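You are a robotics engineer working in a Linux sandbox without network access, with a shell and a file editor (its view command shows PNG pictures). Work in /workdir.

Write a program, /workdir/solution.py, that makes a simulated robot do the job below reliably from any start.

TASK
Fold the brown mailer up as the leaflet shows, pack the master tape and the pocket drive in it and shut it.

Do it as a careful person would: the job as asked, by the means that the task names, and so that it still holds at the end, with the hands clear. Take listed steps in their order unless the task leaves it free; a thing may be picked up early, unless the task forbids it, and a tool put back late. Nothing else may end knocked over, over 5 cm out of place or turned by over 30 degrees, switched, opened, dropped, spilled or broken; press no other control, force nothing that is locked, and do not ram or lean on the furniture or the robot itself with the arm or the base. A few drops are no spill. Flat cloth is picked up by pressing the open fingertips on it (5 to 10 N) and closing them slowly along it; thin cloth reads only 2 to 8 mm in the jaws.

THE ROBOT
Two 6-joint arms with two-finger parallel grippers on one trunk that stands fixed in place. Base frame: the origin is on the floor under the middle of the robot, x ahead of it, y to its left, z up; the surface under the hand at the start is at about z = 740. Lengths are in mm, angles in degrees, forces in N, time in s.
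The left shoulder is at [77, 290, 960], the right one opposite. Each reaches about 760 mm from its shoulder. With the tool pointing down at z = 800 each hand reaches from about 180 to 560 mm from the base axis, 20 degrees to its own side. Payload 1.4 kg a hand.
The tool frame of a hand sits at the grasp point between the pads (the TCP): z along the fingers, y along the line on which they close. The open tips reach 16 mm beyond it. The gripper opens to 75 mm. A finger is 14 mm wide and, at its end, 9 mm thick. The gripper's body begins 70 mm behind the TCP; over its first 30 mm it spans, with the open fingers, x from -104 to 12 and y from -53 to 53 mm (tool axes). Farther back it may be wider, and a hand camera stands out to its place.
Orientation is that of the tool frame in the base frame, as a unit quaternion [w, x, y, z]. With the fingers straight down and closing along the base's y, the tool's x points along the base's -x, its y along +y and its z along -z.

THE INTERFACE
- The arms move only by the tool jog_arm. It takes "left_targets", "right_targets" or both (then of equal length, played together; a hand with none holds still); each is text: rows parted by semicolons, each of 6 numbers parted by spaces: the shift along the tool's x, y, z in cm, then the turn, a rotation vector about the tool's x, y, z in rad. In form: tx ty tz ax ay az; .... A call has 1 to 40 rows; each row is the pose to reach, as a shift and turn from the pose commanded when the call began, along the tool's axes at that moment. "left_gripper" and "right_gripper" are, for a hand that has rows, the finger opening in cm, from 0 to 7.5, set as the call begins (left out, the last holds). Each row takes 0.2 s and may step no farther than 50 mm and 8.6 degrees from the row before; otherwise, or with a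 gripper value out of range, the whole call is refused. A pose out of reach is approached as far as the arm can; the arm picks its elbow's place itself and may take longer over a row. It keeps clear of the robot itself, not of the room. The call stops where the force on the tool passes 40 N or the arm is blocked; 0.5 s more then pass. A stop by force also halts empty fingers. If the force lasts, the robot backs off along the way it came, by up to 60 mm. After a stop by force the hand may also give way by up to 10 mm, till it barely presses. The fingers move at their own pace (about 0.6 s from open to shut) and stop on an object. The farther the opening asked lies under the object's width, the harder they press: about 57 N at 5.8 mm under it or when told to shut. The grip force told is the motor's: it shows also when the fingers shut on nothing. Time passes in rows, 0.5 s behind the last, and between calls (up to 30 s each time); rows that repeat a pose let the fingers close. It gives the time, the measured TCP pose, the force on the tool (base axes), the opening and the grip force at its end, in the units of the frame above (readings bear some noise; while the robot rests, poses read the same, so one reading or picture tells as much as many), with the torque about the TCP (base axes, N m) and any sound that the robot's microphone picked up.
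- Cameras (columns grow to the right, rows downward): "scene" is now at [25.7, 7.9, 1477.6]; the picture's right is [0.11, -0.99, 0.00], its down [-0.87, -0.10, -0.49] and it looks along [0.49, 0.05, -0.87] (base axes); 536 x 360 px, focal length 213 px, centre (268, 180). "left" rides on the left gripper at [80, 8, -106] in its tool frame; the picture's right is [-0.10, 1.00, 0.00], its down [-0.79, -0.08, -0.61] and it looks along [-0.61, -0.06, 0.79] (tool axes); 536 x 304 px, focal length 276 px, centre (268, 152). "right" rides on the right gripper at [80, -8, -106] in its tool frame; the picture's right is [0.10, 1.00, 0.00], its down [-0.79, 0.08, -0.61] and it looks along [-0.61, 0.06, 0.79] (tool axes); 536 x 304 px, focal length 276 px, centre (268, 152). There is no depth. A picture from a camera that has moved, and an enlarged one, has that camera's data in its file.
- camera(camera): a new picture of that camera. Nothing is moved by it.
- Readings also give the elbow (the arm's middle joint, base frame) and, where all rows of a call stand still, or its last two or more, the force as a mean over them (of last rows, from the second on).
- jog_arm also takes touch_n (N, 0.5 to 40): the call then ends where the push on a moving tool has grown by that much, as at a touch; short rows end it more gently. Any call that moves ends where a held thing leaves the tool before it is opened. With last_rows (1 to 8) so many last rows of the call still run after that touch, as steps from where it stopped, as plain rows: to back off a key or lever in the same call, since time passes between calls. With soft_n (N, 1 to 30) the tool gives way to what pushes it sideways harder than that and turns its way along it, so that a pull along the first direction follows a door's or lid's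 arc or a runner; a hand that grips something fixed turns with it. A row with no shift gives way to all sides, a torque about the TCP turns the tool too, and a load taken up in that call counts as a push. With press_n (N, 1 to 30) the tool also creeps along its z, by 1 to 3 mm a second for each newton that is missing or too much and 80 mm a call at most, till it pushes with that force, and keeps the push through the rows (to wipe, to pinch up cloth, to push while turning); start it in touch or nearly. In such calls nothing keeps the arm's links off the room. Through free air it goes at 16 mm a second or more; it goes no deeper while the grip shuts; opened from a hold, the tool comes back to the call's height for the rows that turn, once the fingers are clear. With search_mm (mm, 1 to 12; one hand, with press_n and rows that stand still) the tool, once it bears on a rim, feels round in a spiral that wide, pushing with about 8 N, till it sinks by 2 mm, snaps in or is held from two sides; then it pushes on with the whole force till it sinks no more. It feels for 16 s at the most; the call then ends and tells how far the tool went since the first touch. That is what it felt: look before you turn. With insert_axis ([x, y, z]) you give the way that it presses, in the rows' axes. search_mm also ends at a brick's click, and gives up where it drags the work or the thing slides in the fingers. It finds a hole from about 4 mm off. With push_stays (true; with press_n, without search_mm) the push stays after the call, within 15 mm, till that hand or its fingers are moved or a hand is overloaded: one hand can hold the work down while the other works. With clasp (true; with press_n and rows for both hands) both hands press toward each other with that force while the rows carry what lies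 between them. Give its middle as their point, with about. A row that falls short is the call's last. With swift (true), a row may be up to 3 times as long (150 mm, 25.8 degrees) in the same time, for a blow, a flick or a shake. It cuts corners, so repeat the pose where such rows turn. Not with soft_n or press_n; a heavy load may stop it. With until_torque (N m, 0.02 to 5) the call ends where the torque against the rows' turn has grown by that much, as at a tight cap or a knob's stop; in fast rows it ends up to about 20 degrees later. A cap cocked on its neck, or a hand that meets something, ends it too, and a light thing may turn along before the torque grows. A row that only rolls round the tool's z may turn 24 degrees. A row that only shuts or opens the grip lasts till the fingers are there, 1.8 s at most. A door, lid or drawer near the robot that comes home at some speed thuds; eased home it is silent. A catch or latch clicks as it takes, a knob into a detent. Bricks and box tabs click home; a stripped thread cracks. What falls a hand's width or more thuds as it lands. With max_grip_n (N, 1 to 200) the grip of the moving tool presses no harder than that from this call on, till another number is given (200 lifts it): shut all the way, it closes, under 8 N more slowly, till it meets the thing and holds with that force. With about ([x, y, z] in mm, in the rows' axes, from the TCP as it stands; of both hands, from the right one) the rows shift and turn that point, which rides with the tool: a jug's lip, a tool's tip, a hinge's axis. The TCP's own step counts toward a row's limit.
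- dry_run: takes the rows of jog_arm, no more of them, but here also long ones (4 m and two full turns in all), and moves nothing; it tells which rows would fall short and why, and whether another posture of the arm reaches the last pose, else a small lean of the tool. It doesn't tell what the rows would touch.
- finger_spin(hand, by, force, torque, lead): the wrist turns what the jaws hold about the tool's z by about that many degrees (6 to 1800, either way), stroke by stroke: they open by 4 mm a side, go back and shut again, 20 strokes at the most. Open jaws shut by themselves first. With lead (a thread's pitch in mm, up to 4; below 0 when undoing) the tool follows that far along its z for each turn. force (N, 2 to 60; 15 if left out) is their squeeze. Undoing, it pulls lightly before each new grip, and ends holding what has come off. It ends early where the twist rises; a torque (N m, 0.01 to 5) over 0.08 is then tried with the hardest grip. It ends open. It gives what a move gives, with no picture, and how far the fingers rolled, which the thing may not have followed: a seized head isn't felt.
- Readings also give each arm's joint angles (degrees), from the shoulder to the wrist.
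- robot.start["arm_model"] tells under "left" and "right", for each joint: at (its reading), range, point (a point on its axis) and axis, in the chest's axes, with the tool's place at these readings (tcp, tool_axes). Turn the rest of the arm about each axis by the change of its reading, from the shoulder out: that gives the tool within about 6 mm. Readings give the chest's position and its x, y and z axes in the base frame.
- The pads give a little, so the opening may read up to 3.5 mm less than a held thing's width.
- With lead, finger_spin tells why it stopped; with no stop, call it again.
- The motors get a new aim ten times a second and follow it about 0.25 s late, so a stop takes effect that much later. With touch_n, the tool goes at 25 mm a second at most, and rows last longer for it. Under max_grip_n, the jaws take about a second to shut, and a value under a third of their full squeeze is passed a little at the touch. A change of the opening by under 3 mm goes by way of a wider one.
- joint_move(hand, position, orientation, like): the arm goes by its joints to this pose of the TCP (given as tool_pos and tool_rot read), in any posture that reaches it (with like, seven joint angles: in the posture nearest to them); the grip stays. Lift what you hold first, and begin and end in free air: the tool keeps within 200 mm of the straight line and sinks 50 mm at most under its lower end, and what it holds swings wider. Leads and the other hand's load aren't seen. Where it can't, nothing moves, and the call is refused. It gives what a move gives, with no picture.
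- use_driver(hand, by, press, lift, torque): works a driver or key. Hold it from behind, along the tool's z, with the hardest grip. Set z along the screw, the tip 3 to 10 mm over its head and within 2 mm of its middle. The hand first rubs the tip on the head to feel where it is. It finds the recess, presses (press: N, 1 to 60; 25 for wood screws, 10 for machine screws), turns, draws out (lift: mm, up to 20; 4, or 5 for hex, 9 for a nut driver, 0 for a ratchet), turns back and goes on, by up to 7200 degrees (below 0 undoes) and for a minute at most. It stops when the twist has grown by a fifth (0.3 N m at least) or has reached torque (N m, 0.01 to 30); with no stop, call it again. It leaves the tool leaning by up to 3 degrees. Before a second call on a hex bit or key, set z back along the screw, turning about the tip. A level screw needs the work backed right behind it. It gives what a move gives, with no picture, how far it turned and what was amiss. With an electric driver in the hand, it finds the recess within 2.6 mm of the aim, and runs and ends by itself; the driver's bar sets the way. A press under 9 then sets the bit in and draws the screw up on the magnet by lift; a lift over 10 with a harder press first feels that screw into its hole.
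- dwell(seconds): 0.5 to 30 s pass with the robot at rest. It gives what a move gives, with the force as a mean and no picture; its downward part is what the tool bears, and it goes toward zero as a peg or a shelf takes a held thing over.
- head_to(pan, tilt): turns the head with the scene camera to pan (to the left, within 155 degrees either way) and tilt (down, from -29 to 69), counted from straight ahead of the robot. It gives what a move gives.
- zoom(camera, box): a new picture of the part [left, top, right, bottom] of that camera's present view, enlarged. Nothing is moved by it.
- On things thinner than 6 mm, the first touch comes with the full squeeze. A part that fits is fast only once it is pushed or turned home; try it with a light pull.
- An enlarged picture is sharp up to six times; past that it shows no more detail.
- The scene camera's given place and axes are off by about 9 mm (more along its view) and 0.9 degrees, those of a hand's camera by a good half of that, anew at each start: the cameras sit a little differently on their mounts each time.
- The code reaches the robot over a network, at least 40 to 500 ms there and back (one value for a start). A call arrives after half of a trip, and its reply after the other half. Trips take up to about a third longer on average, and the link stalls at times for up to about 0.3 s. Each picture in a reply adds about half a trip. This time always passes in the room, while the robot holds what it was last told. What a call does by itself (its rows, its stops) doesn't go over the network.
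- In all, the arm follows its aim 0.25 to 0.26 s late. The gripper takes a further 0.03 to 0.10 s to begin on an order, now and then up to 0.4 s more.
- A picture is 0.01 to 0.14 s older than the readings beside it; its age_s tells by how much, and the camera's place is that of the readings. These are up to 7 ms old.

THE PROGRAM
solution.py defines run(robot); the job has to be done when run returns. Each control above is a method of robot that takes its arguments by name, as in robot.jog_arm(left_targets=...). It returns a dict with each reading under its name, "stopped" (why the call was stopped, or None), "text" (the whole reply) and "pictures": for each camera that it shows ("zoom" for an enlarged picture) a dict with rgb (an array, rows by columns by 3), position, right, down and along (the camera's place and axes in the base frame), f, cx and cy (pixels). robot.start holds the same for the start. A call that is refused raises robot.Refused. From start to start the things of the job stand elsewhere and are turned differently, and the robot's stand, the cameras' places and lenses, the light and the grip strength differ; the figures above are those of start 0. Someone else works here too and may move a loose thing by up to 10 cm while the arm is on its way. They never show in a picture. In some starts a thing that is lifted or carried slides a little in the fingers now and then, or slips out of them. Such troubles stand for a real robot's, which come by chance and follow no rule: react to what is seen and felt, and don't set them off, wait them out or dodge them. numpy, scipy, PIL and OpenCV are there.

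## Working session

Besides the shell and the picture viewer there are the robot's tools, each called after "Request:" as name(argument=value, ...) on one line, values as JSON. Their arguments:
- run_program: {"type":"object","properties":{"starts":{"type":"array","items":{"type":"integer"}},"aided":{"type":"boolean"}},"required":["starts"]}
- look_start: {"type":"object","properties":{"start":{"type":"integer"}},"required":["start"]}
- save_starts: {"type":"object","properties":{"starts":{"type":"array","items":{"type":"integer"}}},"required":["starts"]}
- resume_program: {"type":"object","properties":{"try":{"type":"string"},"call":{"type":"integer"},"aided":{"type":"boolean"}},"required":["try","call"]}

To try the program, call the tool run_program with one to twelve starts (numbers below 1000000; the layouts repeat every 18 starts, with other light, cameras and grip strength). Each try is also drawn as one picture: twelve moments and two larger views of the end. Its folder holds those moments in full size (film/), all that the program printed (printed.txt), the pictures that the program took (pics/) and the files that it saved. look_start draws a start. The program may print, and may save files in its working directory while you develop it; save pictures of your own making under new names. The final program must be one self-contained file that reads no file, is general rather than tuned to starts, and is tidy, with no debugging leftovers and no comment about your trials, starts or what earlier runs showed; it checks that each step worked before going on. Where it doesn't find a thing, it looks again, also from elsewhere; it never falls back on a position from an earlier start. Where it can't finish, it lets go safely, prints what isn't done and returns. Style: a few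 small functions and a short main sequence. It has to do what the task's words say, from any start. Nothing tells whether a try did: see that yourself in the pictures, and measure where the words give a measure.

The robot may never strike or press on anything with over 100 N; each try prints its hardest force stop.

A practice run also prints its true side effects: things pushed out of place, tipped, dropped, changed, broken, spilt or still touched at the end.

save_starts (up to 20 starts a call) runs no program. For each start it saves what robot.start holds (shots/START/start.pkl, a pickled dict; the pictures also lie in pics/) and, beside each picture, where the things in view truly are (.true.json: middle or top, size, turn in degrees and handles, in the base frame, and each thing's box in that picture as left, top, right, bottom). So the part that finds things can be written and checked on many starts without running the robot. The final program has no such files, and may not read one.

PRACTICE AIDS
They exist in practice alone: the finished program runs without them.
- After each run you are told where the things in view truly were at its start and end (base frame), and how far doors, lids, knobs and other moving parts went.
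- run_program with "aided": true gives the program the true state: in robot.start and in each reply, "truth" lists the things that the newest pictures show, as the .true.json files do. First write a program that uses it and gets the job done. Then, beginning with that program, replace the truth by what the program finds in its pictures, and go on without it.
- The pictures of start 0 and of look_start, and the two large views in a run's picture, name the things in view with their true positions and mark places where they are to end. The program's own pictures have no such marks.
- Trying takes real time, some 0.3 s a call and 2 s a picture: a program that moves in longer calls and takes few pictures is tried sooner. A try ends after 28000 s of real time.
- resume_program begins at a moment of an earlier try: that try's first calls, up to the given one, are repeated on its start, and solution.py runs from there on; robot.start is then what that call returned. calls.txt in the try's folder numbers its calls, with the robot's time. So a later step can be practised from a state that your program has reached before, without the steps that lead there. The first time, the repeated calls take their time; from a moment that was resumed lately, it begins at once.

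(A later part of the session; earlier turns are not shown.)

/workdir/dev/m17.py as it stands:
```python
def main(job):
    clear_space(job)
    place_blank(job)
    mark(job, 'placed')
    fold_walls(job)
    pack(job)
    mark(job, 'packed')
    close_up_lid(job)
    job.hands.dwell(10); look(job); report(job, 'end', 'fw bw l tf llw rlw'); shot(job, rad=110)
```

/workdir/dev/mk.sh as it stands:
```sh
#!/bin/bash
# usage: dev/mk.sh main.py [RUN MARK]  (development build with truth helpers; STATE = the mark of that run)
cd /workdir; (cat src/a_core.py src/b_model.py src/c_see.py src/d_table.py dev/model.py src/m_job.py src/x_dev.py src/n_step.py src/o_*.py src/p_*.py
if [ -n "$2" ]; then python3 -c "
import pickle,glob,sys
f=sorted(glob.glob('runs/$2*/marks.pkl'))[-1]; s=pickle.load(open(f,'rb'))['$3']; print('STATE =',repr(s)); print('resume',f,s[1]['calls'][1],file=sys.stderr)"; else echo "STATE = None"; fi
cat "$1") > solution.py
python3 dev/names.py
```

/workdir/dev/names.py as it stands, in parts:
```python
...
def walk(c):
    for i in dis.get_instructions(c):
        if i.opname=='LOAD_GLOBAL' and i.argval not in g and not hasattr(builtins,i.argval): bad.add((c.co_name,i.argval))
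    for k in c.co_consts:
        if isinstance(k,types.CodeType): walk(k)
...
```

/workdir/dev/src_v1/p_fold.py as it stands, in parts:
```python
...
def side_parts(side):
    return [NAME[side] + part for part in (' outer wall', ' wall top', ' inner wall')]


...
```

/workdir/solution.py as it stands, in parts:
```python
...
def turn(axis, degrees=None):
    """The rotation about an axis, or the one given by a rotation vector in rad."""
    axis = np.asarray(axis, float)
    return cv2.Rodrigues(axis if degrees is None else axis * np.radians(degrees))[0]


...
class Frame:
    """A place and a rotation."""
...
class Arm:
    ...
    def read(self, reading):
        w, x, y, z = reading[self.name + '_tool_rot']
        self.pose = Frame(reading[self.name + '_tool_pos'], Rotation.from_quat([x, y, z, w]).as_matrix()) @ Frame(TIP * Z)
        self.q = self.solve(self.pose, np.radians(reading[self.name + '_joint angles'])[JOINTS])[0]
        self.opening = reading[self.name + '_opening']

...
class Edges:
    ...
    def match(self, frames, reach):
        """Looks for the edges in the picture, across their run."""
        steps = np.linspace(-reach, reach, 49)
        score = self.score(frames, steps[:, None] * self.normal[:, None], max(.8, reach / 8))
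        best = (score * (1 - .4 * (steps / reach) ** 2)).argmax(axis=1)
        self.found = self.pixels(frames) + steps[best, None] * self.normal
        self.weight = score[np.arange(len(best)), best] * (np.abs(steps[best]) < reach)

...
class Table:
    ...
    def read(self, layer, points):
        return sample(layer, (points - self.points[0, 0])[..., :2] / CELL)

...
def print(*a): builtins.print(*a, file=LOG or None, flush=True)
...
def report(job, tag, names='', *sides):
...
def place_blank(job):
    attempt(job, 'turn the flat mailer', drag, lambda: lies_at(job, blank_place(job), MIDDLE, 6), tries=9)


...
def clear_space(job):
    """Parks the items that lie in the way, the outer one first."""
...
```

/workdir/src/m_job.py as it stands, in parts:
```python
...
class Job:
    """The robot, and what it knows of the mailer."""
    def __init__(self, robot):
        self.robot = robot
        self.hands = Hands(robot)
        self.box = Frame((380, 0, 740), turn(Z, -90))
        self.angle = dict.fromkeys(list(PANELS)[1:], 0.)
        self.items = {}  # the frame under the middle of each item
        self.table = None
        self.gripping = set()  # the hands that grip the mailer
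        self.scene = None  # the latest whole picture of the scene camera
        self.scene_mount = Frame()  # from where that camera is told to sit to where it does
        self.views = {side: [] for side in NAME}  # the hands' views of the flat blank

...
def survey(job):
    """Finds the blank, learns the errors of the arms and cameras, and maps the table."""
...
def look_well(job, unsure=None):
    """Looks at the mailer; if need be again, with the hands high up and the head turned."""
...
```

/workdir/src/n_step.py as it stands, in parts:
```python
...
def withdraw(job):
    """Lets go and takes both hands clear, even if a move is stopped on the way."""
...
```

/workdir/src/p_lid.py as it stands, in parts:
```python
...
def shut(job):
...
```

```bash
cd /workdir; cat src/p_fold.py; cat dev/names.py; cat /tmp/l.sh
```

```text
class Flap:
    """A wall of the mailer, and the point of an edge by which a hand raises it."""

    def __init__(self, name, side, pivot, edge, moment):
        self.name, self.side = name, side
        self.pivot = vec(*pivot, 1.5)
        self.radius = np.linalg.norm(vec(*edge, 1.5) - self.pivot)
        self.out = (vec(*edge, 1.5) - self.pivot) / self.radius
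        self.force = moment / self.radius

    def along(self, angle):
        return self.out * cos(angle) + Z * sin(angle)

    def normal(self, angle):
        return Z * cos(angle) - self.out * sin(angle)

    def edge(self, angle):
        return self.pivot + self.radius * self.along(angle)

    def behind(self, angle, overlap):
        """Where the fingertips are when they lie against the flap, so far below its edge."""
        point = self.edge(angle) - overlap * self.along(max(angle, 90)) + 8 * self.out
        return np.maximum(point, (-np.inf, -np.inf, 3))


def break_crease(job, flap, R, top, squeeze, slant=(0, 0, 0)):
    """Slides the shut fingers over the table against the edge of a flat wall and lifts it by friction."""
    side, out = flap.side, flap.out
    beside = flap.edge(0) + 14 * out + 3 * Z
    job.go(side, at(beside + 70 * Z, R), at(beside + 10 * Z, R), speed=220, grip=0)
    job.go(side, at(beside - 6 * Z, R), at(beside - 6 * Z, R, -3.5 * Z), speed=40)
    start = job.now(side).p - 6 * out
    job.go(side, *[at(start, R, -share * min(squeeze[1][0], 7.5) * (out + slant) - 3.5 * Z) for share in np.linspace(.3, 1, 8)])
    offset = job.now(side).p - flap.edge(0)
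    report(job, 'touch', ini(flap.name), side, -side)
    if abs(offset @ out - 7) > 9:
        raise Failed('the fingers missed the edge of the ' + flap.name)
    way = [at(flap.edge(a) + offset, R, flap.force * min(1, a / 8) * flap.normal(a) - np.interp(a, *squeeze) * (flap.along(a) + slant))
           for a in (0, 3, *np.arange(top, 6, -10)[::-1])]
    job.go(side, *way, speed=flap.radius * .8)
    report(job, 'lift', ini(flap.name), side, -side)
    job.go(side, at(job.now(side).p + 8 * out, R), at(flap.edge(top / 2) + 25 * out + 12 * Z, R), speed=150)


def push_over(job, flap, stance, top, overlap, last):
    """Gets behind a wall that has begun to rise, pushes it on to the top angle and holds it there. Stance gives the hand's rotation at each angle."""
    side, start = flap.side, job.angle[flap.name]
    first = flap.behind(start, overlap) + 14 * flap.out
    job.go(side, at(first + 10 * flap.out + (overlap + 20) * Z, stance(start)), at(first, stance(start)), speed=220, grip=0)
    way = [at(flap.behind(a, overlap), stance(a), flap.force * np.interp(a, [start, start + 12], [0, 1])
              * (np.interp(a, [start, start * 1.5 + 25], [0, 1]) * flap.normal(a) - np.interp(a, [35, 50, 80], [.8, .6, 0]) * flap.along(a)))
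           for a in np.linspace(start, top, 14)]
    job.go(side, *way, at(flap.behind(top, overlap), stance(top), last * flap.force * flap.normal(top)), speed=flap.radius)
    job.hands.dwell(7)
    report(job, 'over', ini(flap.name) + ' l llw', side, -side)
    job.go(side, *[at(flap.behind(a, overlap), stance(a)) for a in np.linspace(top - 10, 65, 6)], at(flap.behind(62, -25), stance(62)), speed=200)
    report(job, 'rest', ini(flap.name) + ' l llw', side, -side)


def raise_front(job):
    flap = Flap('front wall', 1, (26, -51.5), (26, -112.3), 265)
    if job.angle[flap.name] < 8:
        hold(job, -1, (0, 22), hand(-1, near=-33, roll=90), (0, -4, -18))
        break_crease(job, flap, hand(1, roll=-90), 50, ([15, 50], [8, 7.5]))
    else:
        hold(job, -1, (-10, 62), hand(-1, near=-33, roll=90), (0, -3, -15))
        push_over(job, flap, lambda angle: hand(1, 10, 15, -90), 148, np.interp(job.angle[flap.name], [24, 32], [13, 18]), 2.8)


def raise_back(job):
    """The half-raised lid outweighs the floor and tips it, so its angle is measured with the floor held down."""
    flap = Flap('back wall', -1, (-92, 51.5), (-92, 199), 265)
    if job.angle[flap.name] < 35:
        hold(job, 1, (-20, 5), hand(1, out=30, roll=60), (0, 3, -18))
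        look(job, {flap.name: (0, 40)})
        for enough in 12, 12, 7, 6:
            if job.angle[flap.name] >= enough:
                break
            break_crease(job, flap, hand(-1, roll=71), 55, ([15, 50], [8, 5]), -.3 * X)
            make_way(job, -1)
            look(job, {flap.name: (0, 40)})
        lift_off(job, 1)
    if job.angle[flap.name] >= 6:
        hold(job, 1, (141, 0), hand(1, out=33, near=21), (0, 0, -18))
        push_over(job, flap, lambda angle: hand(-1, np.interp(angle, [105, 145], [39, 15]), roll=85), 145, 18, 1.3)
        job.go(1, at(job.now(1).p + 100 * Z, job.now(1).R), speed=200)


EAR_STANCES = {'back': ([0, 60, 100], [(42, 10, -25), (45, 16, -30), (45, 28, -30)]),
               'front': ([0, 60, 130], [(40, 18, 100), (45, 15, 90), (45, 8, 80)])}


def fold_ear(job, side, end):
    """Pushes an ear round low down, so that its wall stays upright."""
    name, toward = '%s %s ear' % (NAME[side], end), 1 if end == 'back' else -1

    def behind(angle, gap=10, radius=36, force=0):
        frame = panel_frames({**job.angle, name: angle})[name]
        knots, stances = EAR_STANCES[end]
        R = hand(side, *(np.interp(angle, knots, column) for column in zip(*stances)))
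        return at(frame((side * (80 + radius), toward * 65, -gap)), R, force * frame.R @ Z)
    start = job.angle[name]
    first = behind(start, 22, 85)[0]
    job.go(side, at(first.p + 70 * Z, first.R), at(first.p, first.R), behind(start, 22), speed=200, grip=0)
    job.go(side, *[behind(a, force=np.interp(a - start, [0, 15], [0, 3])) for a in np.linspace(start, 146, 14)], speed=45)
    job.hands.dwell(3)
    report(job, 'ear', ini(name) + ' fw bw', side, -side)
    last = behind(146)[0]
    job.go(side, behind(125), behind(110), at(behind(110)[0].p + (side * 45, 0, 70), last.R), speed=150)
    report(job, 'rest', ini(name) + ' fw bw', side, -side)


def fold_ears(job, side):
    place_tray(job, side)
    grip_front(job, -side)
    report(job, 'grip', 'fw', -side)
    for end in ('back', 'front'):
        if job.angle['%s %s ear' % (NAME[side], end)] < 68:
            fold_ear(job, side, end)


def by_finger(side, point, R, opening, push=(0, 0, 0)):
    """The waypoint that puts the middle of one finger's tip on a point: the inner finger, or the front one if the hand is rolled."""
    return at(point + R @ (0, -side * (opening / 2 + 4), 4), R, push)


def behind_strip(side, outer, bend, across=0., along=0., gap=5):
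    """The waypoint that lays the inner finger on the end of a side flap whose two upper creases share the bend."""
    parts, slope = side_parts(side), outer + bend
    frame = panel_frames(dict(zip(parts, (outer, bend / 2, bend / 2))))[parts[2]]
    lean, near = np.interp(slope, [60, 130, 180, 240], [0, 15, 15, 0]), np.interp(slope, [40, 100], [0, 32])
    point = frame((side * 209.5, np.interp(slope, [40, 120], [-20, -13]), -1.5)) - turn(-side * Y, max(slope, 90 - lean)) @ (side * 20, 0, gap)
    return by_finger(side, np.maximum(point, (-np.inf, -np.inf, 8)), hand(side, lean, near), 62, frame.R @ (-side * along, 0, across))


def stand_up(job, side, outer, bend):
    """Pushes a side flap that is half rolled upright with the outer finger, and rolls it on with the inner one."""
    R, flap = hand(side, 42, 30), Flap(None, side, (side * 83.3, -13), (side * 140, -13), 170)
    way = [by_finger(-side, flap.edge(a) - 6 * flap.normal(a), R, 40, flap.force * flap.normal(a) * (a > outer)) for a in np.linspace(outer - 5, 96, 7)]
    job.go(side, at(way[0][0](-70 * Z), R), way[0], speed=220, grip=40)
    for finger, push in (behind_strip(side, 90, b, 3.3, -2) for b in (bend, 125)):
        way.append(by_finger(side, finger((0, side * 35, -4)), hand(side, 20, 32), 40, push))
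    job.go(side, *way, speed=60)
    report(job, 'stood', ' '.join(map(ini, side_parts(side))), side)


def roll_over(job, side):
    """Pushes a half-raised side flap up, over the ears and down with one finger, while the other comes to lie outside."""
    names = ' '.join(map(ini, side_parts(side)))
    outer, top, inner = (job.angle[name] for name in side_parts(side))
    bend, first = top + inner, behind_strip(side, outer, top + inner, gap=20)[0]
    if bend > 75:
        stand_up(job, side, outer, bend)
        steps, bend = [(90, 128, 3.3, -2)] * 2, 128
    else:
        job.go(side, at(first.p + (side * 10, 0, 60), first.R), at(first.p, first.R), speed=220, grip=62)
        steps = [(o, bend + np.interp(o - outer, [0, 20], [0, 22]), np.interp(o - outer, [0, 15], [.5, 1.7]), np.interp(o + bend, [30, 70], [2, 0]))
                 for o in np.linspace(outer, 90, 7)]
    steps += [(90, b, 3.3, np.interp(b, [90, 130], [0, -2])) for b in np.linspace(min(bend + 22, 130), 152, 9)[1:]]
    for i in range(0, len(steps), 5):
        job.go(side, *(behind_strip(side, *step) for step in steps[i:i + 5]), speed=70, grip=62)
        report(job, 'roll %d %d' % steps[i + 4][:2], names + ' fw bw l llw', side)
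        lag = side * (job.now(side).p - behind_strip(side, *steps[i + 4])[0].p)[0]
        if lag > (8.5 if steps[i + 4][1] < 135 else 18) or np.linalg.norm(job.hands.arm[side].force()) > 10:
            job.go(side, *(behind_strip(side, *step[:2]) for step in steps[i + 3::-2]), at(first.p, first.R), speed=70)
            raise Failed('the %s wall is caught' % NAME[side])


def lean_back(job, side, shift):
    """Lets the gripped lid go back a little. A back wall that is quite upright gets under a side wall's top and props it."""
    job.go(side, at(job.now(side).p + shift * Y, job.now(side).R, -15 * Z), speed=30)
    report(job, 'eased', 'bw l', side)


def rock(job, side, squeeze):
    """Grips the double wall and leans inward. The fingers roll on it, and the inner one draws the inner wall down."""
    R, clicks, x = hand(side, 0, 32), job.hands.clicks, job.now(side).p[0]
    job.hands.grip(side, 14)
    job.go(side, at((x, -10, 25), R))
    job.hands.grip(side, 0, squeeze)
    point = job.now(side).p
    for angle in 0, 4.5, 9, 13, 17, 20:
        if job.hands.clicks == clicks:
            job.go(side, *[at(point, turn(Y, -side * angle) @ R, (side * angle * squeeze / 80, 0, -12))] * 2, speed=30)
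            report(job, 'rock %g %.0f' % (squeeze, angle), ' '.join(map(ini, side_parts(side))), side)
    job.go(side, at(job.now(side).p, job.now(side).R))
    job.hands.grip(side, 28)
    job.go(side, at(point, R))


def latch(job, side):
    """Squeezes the double wall shut, and works the inner wall down till its tab clicks into the slot."""
    names = ' '.join(map(ini, side_parts(side))) + ' fw bw'
    R, clicks = hand(side, 0, 32), job.hands.clicks
    job.go(side, *[at((side * 84, -10, 26), R, -6 * Z)] * 2, grip=46)
    job.go(side, at((side * 79, -10, job.now(side).p[2]), R))
    report(job, 'deep', names, side)
    for squeeze, forward in (20, True), (20, False), (12, True), (30, False):
        if job.hands.clicks > clicks:
            break
        if forward:
            set_upright(job, -side, 15, (2, 3))
        else:
            lean_back(job, -side, 6)
        if job.hands.grip(side, 0) > 11:
            report(job, 'jam', names, side)
            job.go(side, at(job.now(side).p, R, 4 * Z), at(job.now(side).p, R))
        report(job, 'shut', names + ' l', side, -side)
        if job.hands.clicks == clicks:
            rock(job, side, squeeze)


def flatten_wing(job):
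    """Pushes back the wing by which the back wall was raised, as it would stand in the side flap's way."""
    R = hand(-1, 35, 10, 90)
    job.go(-1, at((-135, 5, 150), R), at((-108, 12, 118), R), speed=200, grip=0)
    job.go(-1, at((-108, 60, 118), R, 2.5 * Y), speed=60)
    report(job, 'flatten', 'llw l bw', -1)
    job.go(-1, at((-108, 25, 118), R), at((-150, 5, 140), R), speed=150)
    job.angle['left lid wing'] = -3
    report(job, 'flat', 'llw l bw', -1)


def raise_side(job, side):
    """Lifts a side flap off the table, and tells whether a finger fits under its end."""
    names = side_parts(side)

    def risen():
        return panel_frames(job.angle)[names[2]]((side * 209.5, 0, 0))[2] >= 15
    for _ in range(3):
        if not risen():
            break_crease(job, Flap(names[0], side, (side * 83.3, -27), (side * 209.5, -27), 160), hand(side), 55, ([3, 15], [6, 3]))
            make_way(job, side)
            look(job, {names[0]: (0, 60)})
    return risen()


def fold_side(job, side):
    """One hand holds the mailer by its lid while the other rolls a side flap over the ears."""
    place_tray(job, side, side)
    grip_panel(job, -side, 'lid', (-side * 57, 51, 91), turn(X, -2) @ hand(-side, 55, 0, 90), 15)
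    report(job, 'held', 'fw bw l', -side)
    if side < 0:
        flatten_wing(job)
        make_way(job, -1)
    look(job, {'back wall': (60, 100)})
    if job.angle['back wall'] < 78:
        raise Failed('the back wall is not upright')
    if side > 0 and job.angle['back wall'] > 88:
        lean_back(job, -side, 2)
    if raise_side(job, side):
        roll_over(job, side)
        clicks = job.hands.clicks
        try:
            latch(job, side)
        finally:
            job.hands.grip(side, 40)
            if job.hands.clicks == clicks:  # a loose inner wall would hook the finger
                job.go(side, *(behind_strip(side, *step) for step in ((90, 150), (90, 130), (80, 110), (60, 100), (45, 90, 0, 0, 25))), speed=60, grip=62)
                report(job, 'backed', ' '.join(map(ini, side_parts(side))), side)


def fold_walls(job):
    attempt(job, 'raise the front wall', raise_front, lambda: job.angle['front wall'] > 74, {'front wall': (0, 100)}, 7)
    attempt(job, 'raise the back wall', raise_back, lambda: job.angle['back wall'] > 62, {'back wall': (0, 100), 'left lid wing': (0, 50)})
    mark(job, 'back')
    for side in NAME:
        ears = ['%s %s ear' % (NAME[side], end) for end in ('back', 'front')]
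        attempt(job, 'fold the %s ears' % NAME[side], lambda job: fold_ears(job, side), lambda: min(job.angle[ear] for ear in ears) > 68,
                {'back wall': (56, 100), **dict.fromkeys(ears, (0, 110))}, 3)
    mark(job, 'ears')
    for side in NAME:
        parts = side_parts(side)
        attempt(job, 'fold the %s wall' % NAME[side], lambda job: fold_side(job, side), lambda: sum(job.angle[part] for part in parts) > 245,
                {'back wall': (56, 100), parts[0]: (0, 60)})
    mark(job, 'tray')
import dis,builtins,sys,types
src=open('/workdir/solution.py').read(); code=compile(src,'solution.py','exec'); g={}; exec(code,g); bad=set()
def walk(c):
    for i in dis.get_instructions(c):
        if i.opname=='LOAD_GLOBAL' and i.argval not in g and not hasattr(builtins,i.argval): bad.add((c.co_name,i.argval))
    for k in c.co_consts:
        if isinstance(k,types.CodeType): walk(k)
walk(code); bad={b for b in bad if b[0]!='start_up'}; print('undefined:',bad or 'none')
l() { python3 loc/t2.py $1 2>&1 | grep -v '^look\|^saw' | sed -E 's/ +/ /g; s/ (R|L) \[[^]]*\] F \[[^]]*\] op -?[0-9.]+//g; s/ [LR]\.f\|[a-z]+//g; s/ NEAR$//; s/ #[0-9]+ t=[0-9]+ box//' | cut -c1-220; }
lf() { python3 loc/t2.py $1 2>&1 | grep -v '^look\|^saw' | sed -E 's/ +/ /g; s/ NEAR$//; s/ #[0-9]+ t=[0-9]+ box//; s/([0-9])\.[0-9]?([] ])/\1\2/g' | cut -c1-220; }
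```

```bash
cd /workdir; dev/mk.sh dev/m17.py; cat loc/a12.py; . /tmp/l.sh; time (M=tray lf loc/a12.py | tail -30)
```

```text
undefined: none
def main(job):
    s = job.robot
    for n, (x, y, yaw) in zip(ITEMS, eval(os.environ['I'])):
        j = s.d.joint(n); j.qpos[:] = [x / 1000, y / 1000, (740.1 + ITEMS[n][2] / 2) / 1000, cos(yaw / 2), 0, 0, sin(yaw / 2)]; j.qvel[:] = 0
    job.hands.dwell(.5); job.angle.update({n: TRUTH[n]['now'] for n in job.angle if n in TRUTH}); look(job)
    make_way(job, *NAME)
    pack(job)
    print([(n, job.box.inverse()(TRUTH[n]['centre'])) for n in ITEMS])
Traceback (most recent call last):
 File "/workdir/loc/t2.py", line 5, in <module>
 try: run(s)
 ~~~^^^
 File "x_dev", line 112, in run
 File "<string>", line 3, in main
KeyError: 'I'
real	0m1.132s
user	0m1.126s
sys	0m0.179s
```

```bash
cd /workdir; grep -nE 'report\(|say\(|looked\(|saw\(|mark\(|hshot\(|shot\(|job\.fit|ini\(|names = ' src/[a-p]*.py | cut -c1-170; ls runs | tail -15; ls runs/057_start165
```

```text
src/m_job.py:91:    say('view', side, len(found), found.mean().round(2), values)
src/m_job.py:120:    say('calibrated', values, 'rms', np.sqrt(np.mean(misses(values) ** 2)).round(2))
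src/m_job.py:151:    say('scene', values)
src/m_job.py:181:            report(job, 'FAILED %s' % failure)
src/m_job.py:188:    names = set(names)
src/m_job.py:235:            job.fit = results[-1][0]; looked(job, picture)
src/n_step.py:61:        report(job, 'FAILED %s' % trouble, '', 1, -1)
src/o_place.py:76:    report(job, 'dragged', '', 1, -1)
src/o_place.py:88:        report(job, 'carried', '', -1)
src/o_things.py:23:                saw(job, picture, name, *best[name])
src/o_things.py:62:    report(job, 'slid ' + name, '', 1)
src/o_things.py:103:        names = [name for name in ITEMS if spare[name] < -12]
src/o_things.py:140:    saw(job, picture, name, score, item)
src/o_things.py:146:    report(job, 'table', '', 1)
src/o_things.py:150:    report(job, 'gripped', '', 1)
src/o_things.py:163:    report(job, 'lowered', 'l fw', 1)
src/o_things.py:194:    saw(job, picture, name, score, item)
src/p_fold.py:37:    report(job, 'touch', ini(flap.name), side, -side)
src/p_fold.py:43:    report(job, 'lift', ini(flap.name), side, -side)
src/p_fold.py:57:    report(job, 'over', ini(flap.name) + ' l llw', side, -side)
src/p_fold.py:59:    report(job, 'rest', ini(flap.name) + ' l llw', side, -side)
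src/p_fold.py:109:    report(job, 'ear', ini(name) + ' fw bw', side, -side)
src/p_fold.py:112:    report(job, 'rest', ini(name) + ' fw bw', side, -side)
src/p_fold.py:118:    report(job, 'grip', 'fw', -side)
src/p_fold.py:146:    report(job, 'stood', ' '.join(map(ini, side_parts(side))), side)
src/p_fold.py:151:    names = ' '.join(map(ini, side_parts(side)))
src/p_fold.py:164:        report(job, 'roll %d %d' % steps[i + 4][:2], names + ' fw bw l llw', side)
src/p_fold.py:174:    report(job, 'eased', 'bw l', side)
src/p_fold.py:187:            report(job, 'rock %g %.0f' % (squeeze, angle), ' '.join(map(ini, side_parts(side))), side)
src/p_fold.py:195:    names = ' '.join(map(ini, side_parts(side))) + ' fw bw'
src/p_fold.py:199:    report(job, 'deep', names, side)
src/p_fold.py:208:            report(job, 'jam', names, side)
src/p_fold.py:210:        report(job, 'shut', names + ' l', side, -side)
src/p_fold.py:220:    report(job, 'flatten', 'llw l bw', -1)
src/p_fold.py:223:    report(job, 'flat', 'llw l bw', -1)
src/p_fold.py:228:    names = side_parts(side)
src/p_fold.py:244:    report(job, 'held', 'fw bw l', -side)
src/p_fold.py:262:                report(job, 'backed', ' '.join(map(ini, side_parts(side))), side)
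src/p_fold.py:268:    mark(job, 'back')
src/p_fold.py:273:    mark(job, 'ears')
src/p_fold.py:278:    mark(job, 'tray')
src/p_lid.py:16:    report(job, 'clamp', 'bw l tf llw', -1)
src/p_lid.py:18:    report(job, 'clamp', 'bw l tf llw', -1)
src/p_lid.py:26:        report(job, 'tuck %d' % part[-1], 'bw l tf', 1, -1)
src/p_lid.py:30:    report(job, 'rest', 'bw l tf', 1, -1)
src/p_lid.py:36:    names = 'bw l tf llw rlw'
src/p_lid.py:39:    report(job, 'held', names, -side)
src/p_lid.py:51:        report(job, 'wing %d' % part[-1], names, side, -side)
src/p_lid.py:54:    report(job, 'pinch', names, side, -side)
src/p_lid.py:58:    report(job, 'rest', names, side, -side)
src/p_lid.py:77:        report(job, 'push %d' % (1 + (limit > 6)), 'bw l tf', 1)
src/p_lid.py:83:    report(job, 'straddle', 'bw l tf', 1)
src/p_lid.py:100:    report(job, 'free', 'bw l tf llw rlw', 1)
src/p_lid.py:104:        report(job, 'lid %d' % b, 'fw bw l tf llw rlw', 1)
src/p_lid.py:116:    report(job, 'firm', 'fw bw l tf llw rlw', 1)
src/p_lid.py:119:    report(job, 'open', 'fw bw l tf llw rlw', 1)
src/p_lid.py:122:    report(job, 'home', 'fw bw l tf llw rlw', 1)
src/p_lid.py:125:    report(job, 'tucked', 'fw bw l tf llw rlw', 1)
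src/p_lid.py:136:    report(job, 'upright', 'fw bw l tf llw rlw', 1, -1)
src/p_lid.py:139:    report(job, 'shut', 'fw bw l tf llw rlw', 1)
src/p_lid.py:146:    mark(job, 'tuck')
src/p_lid.py:150:    mark(job, 'wings')
056_start157
056_start158
056_start159
057_start158
057_start162
057_start165
057_start166
057_start168
057_start169
057_start172
057_start173
057_start174
057_start176
057_start178
057_start179
calls.txt
film.png
item036.pkl
item045.pkl
item054.pkl
item329.pkl
item331.pkl
item333.pkl
item336.pkl
item347.pkl
item348.pkl
item350.pkl
item358.pkl
item360.pkl
item363.pkl
item374.pkl
log.txt
look034.pkl
look034.png
look043.pkl
look043.png
look052.pkl
look052.png
look061.pkl
look061.png
look067.pkl
look067.png
look073.pkl
look073.png
look079.pkl
look079.png
look090.pkl
look090.png
look100.pkl
look100.png
look110.pkl
look110.png
look120.pkl
look120.png
look124.pkl
look124.png
look131.pkl
look131.png
look138.pkl
look138.png
look150.pkl
look150.png
look162.pkl
look162.png
look181.pkl
look181.png
look193.pkl
look193.png
look212.pkl
look212.png
look224.pkl
look224.png
look230.pkl
look230.png
look237.pkl
look237.png
look262.pkl
look262.png
look274.pkl
look274.png
look284.pkl
look284.png
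look291.pkl
look291.png
look315.pkl
look315.png
look327.pkl
look327.png
look346.pkl
look346.png
look357.pkl
look357.png
look373.pkl
look373.png
look386.pkl
look386.png
look393.pkl
look393.png
look405.pkl
look405.png
look417.pkl
look417.png
look429.pkl
look429.png
look435.pkl
look435.png
look449.pkl
look449.png
look461.pkl
look461.png
look467.pkl
look467.png
look481.pkl
look481.png
look493.pkl
look493.png
look513.pkl
look513.png
look523.pkl
look523.png
look525.pkl
look525.png
marks.pkl
printed.txt
replies.txt
scene034.pkl
solution.py
table.pkl
```

```bash
cd /workdir; . /tmp/l.sh; time (I='[(400,-330,20),(560,-260,70)]' M=tray lf loc/a12.py | tail -30); cat loc/t2.py
```

```text
table [382 18 742] -90/0 R [343 17 0] F [ 0 0 -5] op 75.0
gripped [382 18 742] -90/0 R [343 16 4] F [-0 -0 1] op 57 NEAR R.f|master tape
lowered [382 18 742] -90/0 l=1 fw=84 R [-3 0 16] F [ 0 0 -1] op 57 NEAR R.f|master tape
table [382 18 742] -90/0 R [276 169 0 ] F [ 0 0 -4] op 75 NEAR R.f|fw R.f|master tape
gripped [382 18 742] -90/0 R [276 166 2 ] F [-0 -0 1] op 46 NEAR R.f|pocket drive
lowered [382 18 742] -90/0 l=0 fw=84 R [-3 0 33] F [ 0 0 -1] op 46 NEAR R.f|pocket drive
[('master tape', array([-5 , 0.7, 11])), ('pocket drive', array([-6.8, -0.2, 28 ]))]
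DONE
exec(open('/workdir/loc/h.py').read())
import os
s=Sim(box=eval(os.environ.get("B","(365,12,-48)")),items=((430,-350,0),(540,-350,0)),mu_t=.42); s.auto=1; s.views=eval(os.environ.get("V","[(70,25,(0,30,80),520)]"))
exec(open(sys.argv[1]).read())
try: run(s)
finally: s.sheet()
real	0m14.329s
user	0m14.434s
sys	0m0.108s
```

```bash
cd /workdir; cp -r src dev/src058pre
python3 - <<'E'
import re
def sub(f, a, b, n=1):
    s = open('src/' + f).read(); assert s.count(a) >= 1, (f, a); s = s.replace(a, b) if n == 0 else s.replace(a, b, n); open('src/' + f, 'w').write(s)
sub('p_fold.py', "    names = ' '.join(map(ini, side_parts(side)))\n    outer, top", "    outer, top")
sub('p_fold.py', "steps[i + 4][:2], names + ' fw bw l llw', side)", "steps[i + 4][:2], ' '.join(map(ini, side_parts(side))) + ' fw bw l llw', side)")
sub('p_fold.py', "    names = ' '.join(map(ini, side_parts(side))) + ' fw bw'\n", "")
N = "' '.join(map(ini, side_parts(side))) + ' fw bw"
sub('p_fold.py', "report(job, 'deep', names, side)", "report(job, 'deep', %s', side)" % N)
sub('p_fold.py', "report(job, 'jam', names, side)", "report(job, 'jam', %s', side)" % N)
sub('p_fold.py', "report(job, 'shut', names + ' l', side, -side)", "report(job, 'shut', %s l', side, -side)" % N)
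sub('p_lid.py', "    names = 'bw l tf llw rlw'\n", "")
sub('p_lid.py', ", names, ", ", 'bw l tf llw rlw', ", 0)
sub('n_step.py', "        report(job, 'FAILED %s' % trouble, '', 1, -1)\n", "        print('Setback:', trouble)\n        report(job, 'FAILED %s' % trouble, '', 1, -1)\n")
sub('m_job.py', "            report(job, 'FAILED %s' % failure)\n", "            print('Setback:', failure)\n            report(job, 'FAILED %s' % failure)\n")
sub('m_job.py', "self.box = Frame((380, 0, 740), turn(Z, -90))\n", "self.box = Frame((380, 0, 740), turn(Z, -90))  # the mailer's frame; till it is found, only a frame to move the hands in\n")
E
cat > src/z_main.py <<'E'


def set_out(job):
    survey(job)
    look_well(job)
    clear_space(job)
    place_blank(job)


STEPS = {'lay the flat mailer ready': set_out, 'fold its walls': fold_walls,
         'pack the master tape and the pocket drive': pack, 'shut the lid': close_up_lid}


def run(robot):
    job, to_do = Job(robot), list(STEPS)
    try:
        while to_do:
            STEPS[to_do[0]](job)
            to_do.pop(0)
        print('The mailer is folded, packed and shut.')
    except Exception as trouble:
        with suppress(Exception):
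            withdraw(job)
        print('Stopped: %s. Not done: %s.' % (trouble, '; '.join(to_do)))
E
cat > dev/final.py <<'E'
import re, ast
PARTS = [('a_core', None), ('b_model', 'The shape of the mailer'), ('c_see', 'Seeing'), ('d_table', None), ('m_job', 'Measuring the arms and the mailer'),
         ('n_step', 'Holding, letting go and trying again'), ('o_place', 'Setting the mailer in place'), ('o_things', 'The tape and the drive'),
         ('p_fold', 'The walls'), ('p_lid', 'The lid'), ('z_main', 'The job')]
out = ''
for name, title in PARTS:
    text = open('/workdir/src/%s.py' % name).read()
    text = ''.join(l for l in text.splitlines(True) if not re.match(r'\s*(report|say|saw|mark|hshot|shot|looked)\(|\s*job\.fit =', l))
    out += ('\n\n# ---- %s\n' % title + text[1:] if title else text)
ast.parse(out)
open('/workdir/solution.py', 'w').write(out)
E
python3 dev/final.py; python3 dev/names.py; wc solution.py; awk 'length>135{print FILENAME": "FNR": "length}' solution.py | wc -l; python3 -m pyflakes solution.py 2>&1 | head; grep -n -B2 -A3 '^# ----' solution.py | head -40
```

```text
undefined: none
 1724 11179 84692 solution.py
33
python3.13: No module named pyflakes
281-
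282-
283:# ---- The shape of the mailer
284-
285-def flip(points, sx=1, sy=1):
286-    return [(x * sx, y * sy) for x, y in points]
--
383-
384-
385:# ---- Seeing
386-
387-class Picture:
388-    """A camera's picture and the camera's place as it is told."""
--
659-
660-
661:# ---- Measuring the arms and the mailer
662-
663-SHOULDER_PLATE = vec(20, 0, 850) + CUBE * (160, 400, 3)
664-HEAD_POSES = (0, 62), (0, 60), (8, 56), (-8, 66)
--
927-
928-
929:# ---- Holding, letting go and trying again
930-
931-def hold(job, side, point, R, push=(0, 0, -18)):
932-    """Presses shut fingertips on the card."""
--
1002-
1003-
1004:# ---- Setting the mailer in place
1005-
1006-MIDDLE = vec(0, 45, 0)  # the flat blank lies within 230 mm of this point
1007-SLIDING = .42  # friction of card on the table
--
1092-
1093-
1094:# ---- The tape and the drive
1095-
1096-HAND_VIEWS = [at((260, -90, 190), hand(1, 0, -25)), at((315, 10, 190), hand(1, 0, 0, 90)), at((240, 30, 190), hand(1, 0, 0, 90))]
```

```bash
cd /workdir; awk 'length>135{print FNR": "length": "$0}' solution.py; python3 - <<'E'
import ast
t=ast.parse(open('solution.py').read())
# unused locals / args, unused functions and constants
import collections
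loads=collections.Counter(n.id for n in ast.walk(t) if isinstance(n,ast.Name) and isinstance(n.ctx,ast.Load))
attrs=collections.Counter(n.attr for n in ast.walk(t) if isinstance(n,ast.Attribute) and isinstance(n.ctx,ast.Load))
for f in ast.walk(t):
    if isinstance(f,ast.FunctionDef):
        st={n.id for n in ast.walk(f) if isinstance(n,ast.Name) and isinstance(n.ctx,ast.Store)}|{a.arg for a in f.args.args}
        ld={n.id for n in ast.walk(f) if isinstance(n,ast.Name) and isinstance(n.ctx,ast.Load)}
        u=st-ld-{'_','self'}
        if u: print('unused in',f.name,u)
        if not loads[f.name] and not attrs[f.name] and not f.name.startswith('__'): print('uncalled',f.name)
for n in t.body:
    if isinstance(n,ast.Assign):
        for x in ast.walk(n):
            if isinstance(x,ast.Name) and isinstance(x.ctx,ast.Store) and not loads[x.id]: print('const',x.id)
for n in ast.walk(t):
    if isinstance(n,ast.Attribute) and isinstance(n.ctx,ast.Store) and not attrs[n.attr]: print('attr',n.attr)
E
```

```text
264: 146:         reply = self.note(self.robot.jog_arm(**{NAME[side] + '_targets': '0 0 0 0 0 0', NAME[side] + '_gripper': opening / 10}, max_grip_n=force))
549: 141: GREY, CREAM = (100, 93, 82), (195, 168, 140)  # the table and the labels; LOOKS gives each body's colour and its label's middle and half size
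592: 150:         pattern = shades(cv2.resize(item_pattern(name, yaw, eye[:2] / eye[2] * ITEMS[name][2], labelled), (size, size), interpolation=cv2.INTER_AREA))
638: 152:         self.gap = hull(top | (np.abs(self.points[..., :2]) < SHOULDER_PLATE[-1, :2]).all(axis=2)) & (self.edge < 20)  # between the table and the robot
652: 138:         """How far points lie from the walls and from what stands at the back of the table. Points aloft may lie beyond its front edge."""
737: 147: VIEWS = [((40, -20, 130), 15, 0, 0), ((20, 0, 80), 35, 0, 0), ((40, -20, 90), 25, 0, 75), ((70, -60, 90), 0, 25, 30), ((90, -70, 80), 0, -12, -15)]
752: 137:         job.views[side].append((picture, arm.q - FLEX * arm.trail(), told, job.box.inverse() @ picture.camera @ nudge(values).inverse()))
814: 143:     between = job.angle['back wall'] > 30 and min(now.p[1], goal.p[1]) < 0 and max(now.p[1], goal.p[1]) > 90 and min(now.p[2], goal.p[2]) < 240
821: 156:     goals = {side: Frame((side * 275, -30, 330), hand(side, 0, 50, 15)) if high else Frame((side * 270, -70, 190), hand(side, 20, 0, 30)) for side in sides}
1034: 151:     """Where the mailer stands once its walls are up: with room for a hand on one side and, if need be, table beyond a side flap's end or at a spot."""
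1036: 151:     places = [best_place(job, np.zeros(3), (386, 25), [yaw], [(flap * 224, -27, 0), spot], outline, slice(-5, 31, 5)) for yaw in (-90, 14 * flap - 90)]
1066: 143:     return {side: (spots[np.argmin(np.abs(left + side * 125) + cost)], turn(Z, -90 - pose.yaw) @ hand(side, out=28, roll=72)) for side in NAME}
1091: 137:     attempt(job, 'set the mailer straight', carry, lambda: lies_at(job, goal) and job.angle['front wall'] > 78, {'back wall': (56, 100)})
1137: 147:     """How the right hand stands to press on a point: it leans toward its shoulder when far, away from it when near, and away from upright card."""
1169: 140:     """Spots to slide an item to, the best first: where nothing is lacking, well on the table, in easy reach and clear of the other item."""
1173: 138:     cost = 20 * (np.maximum(lack(points), 0) + np.maximum(65 - job.table.inside(points), 0) + np.maximum(65 - job.table.clear(points), 0))
1218: 151:     spots = free_spots(job, name, lambda points: np.maximum(155 - from_walls(job, points), np.linalg.norm(points - job.box((300, 0, 0)), axis=1) / 10))
1219: 142:     return next((spot for margin in (18, 6) for spot in spots[:240:3] if grasp_stance(job, Frame(spot, job.items[name].R), margin)), spots[0])
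1245: 136:     beside = [at((x, pose.p[1], 40), pose.R) for x in (pose.p[0], max(pose.p[0], 270))] + [at((270, -25, 42), R), at((175, -25, 45), R)]
1340: 150:     """Gets behind a wall that has begun to rise, pushes it on to the top angle and holds it there. Stance gives the hand's rotation at each angle."""
1345: 141:               * (np.interp(a, [start, start * 1.5 + 25], [0, 1]) * flap.normal(a) - np.interp(a, [35, 50, 80], [.8, .6, 0]) * flap.along(a)))
1349: 146:     job.go(side, *[at(flap.behind(a, overlap), stance(a)) for a in np.linspace(top - 10, 65, 6)], at(flap.behind(62, -25), stance(62)), speed=200)
1421: 143:     point = frame((side * 209.5, np.interp(slope, [40, 120], [-20, -13]), -1.5)) - turn(-side * Y, max(slope, 90 - lean)) @ (side * 20, 0, gap)
1428: 152:     way = [by_finger(-side, flap.edge(a) - 6 * flap.normal(a), R, 40, flap.force * flap.normal(a) * (a > outer)) for a in np.linspace(outer - 5, 96, 7)]
1444: 148:         steps = [(o, bend + np.interp(o - outer, [0, 20], [0, 22]), np.interp(o - outer, [0, 15], [.5, 1.7]), np.interp(o + bend, [30, 70], [2, 0]))
1536: 154:                 job.go(side, *(behind_strip(side, *step) for step in ((90, 150), (90, 130), (80, 110), (60, 100), (45, 90, 0, 0, 25))), speed=60, grip=62)
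1541: 139:     attempt(job, 'raise the back wall', raise_back, lambda: job.angle['back wall'] > 62, {'back wall': (0, 100), 'left lid wing': (0, 50)})
1544: 137:         attempt(job, 'fold the %s ears' % NAME[side], lambda job: fold_ears(job, side), lambda: min(job.angle[ear] for ear in ears) > 68,
1548: 141:         attempt(job, 'fold the %s wall' % NAME[side], lambda job: fold_side(job, side), lambda: sum(job.angle[part] for part in parts) > 245,
1558: 138:     """The waypoint that lays the right hand's front finger on the outside of the tuck flap, when the lid gives way by so many degrees."""
1588: 138:         give = {'back wall': np.interp(force * cos(angle), [-2, 0, 2], [84, job.angle['back wall'], 91]), 'lid': 1.6 * force * cos(angle)}
1617: 138:                            np.interp(a, [58, 110], [40, 35]), np.interp(a, [58, 70, 110], [0, 4, 3]) * (-.8 if low else 1)) for a in part]
1632: 139:     """Carries the lid round till the tuck flap's end is behind the front wall. Gives the point of the lid that the back finger lies on."""
uncalled run
unused in check {'q'}
```

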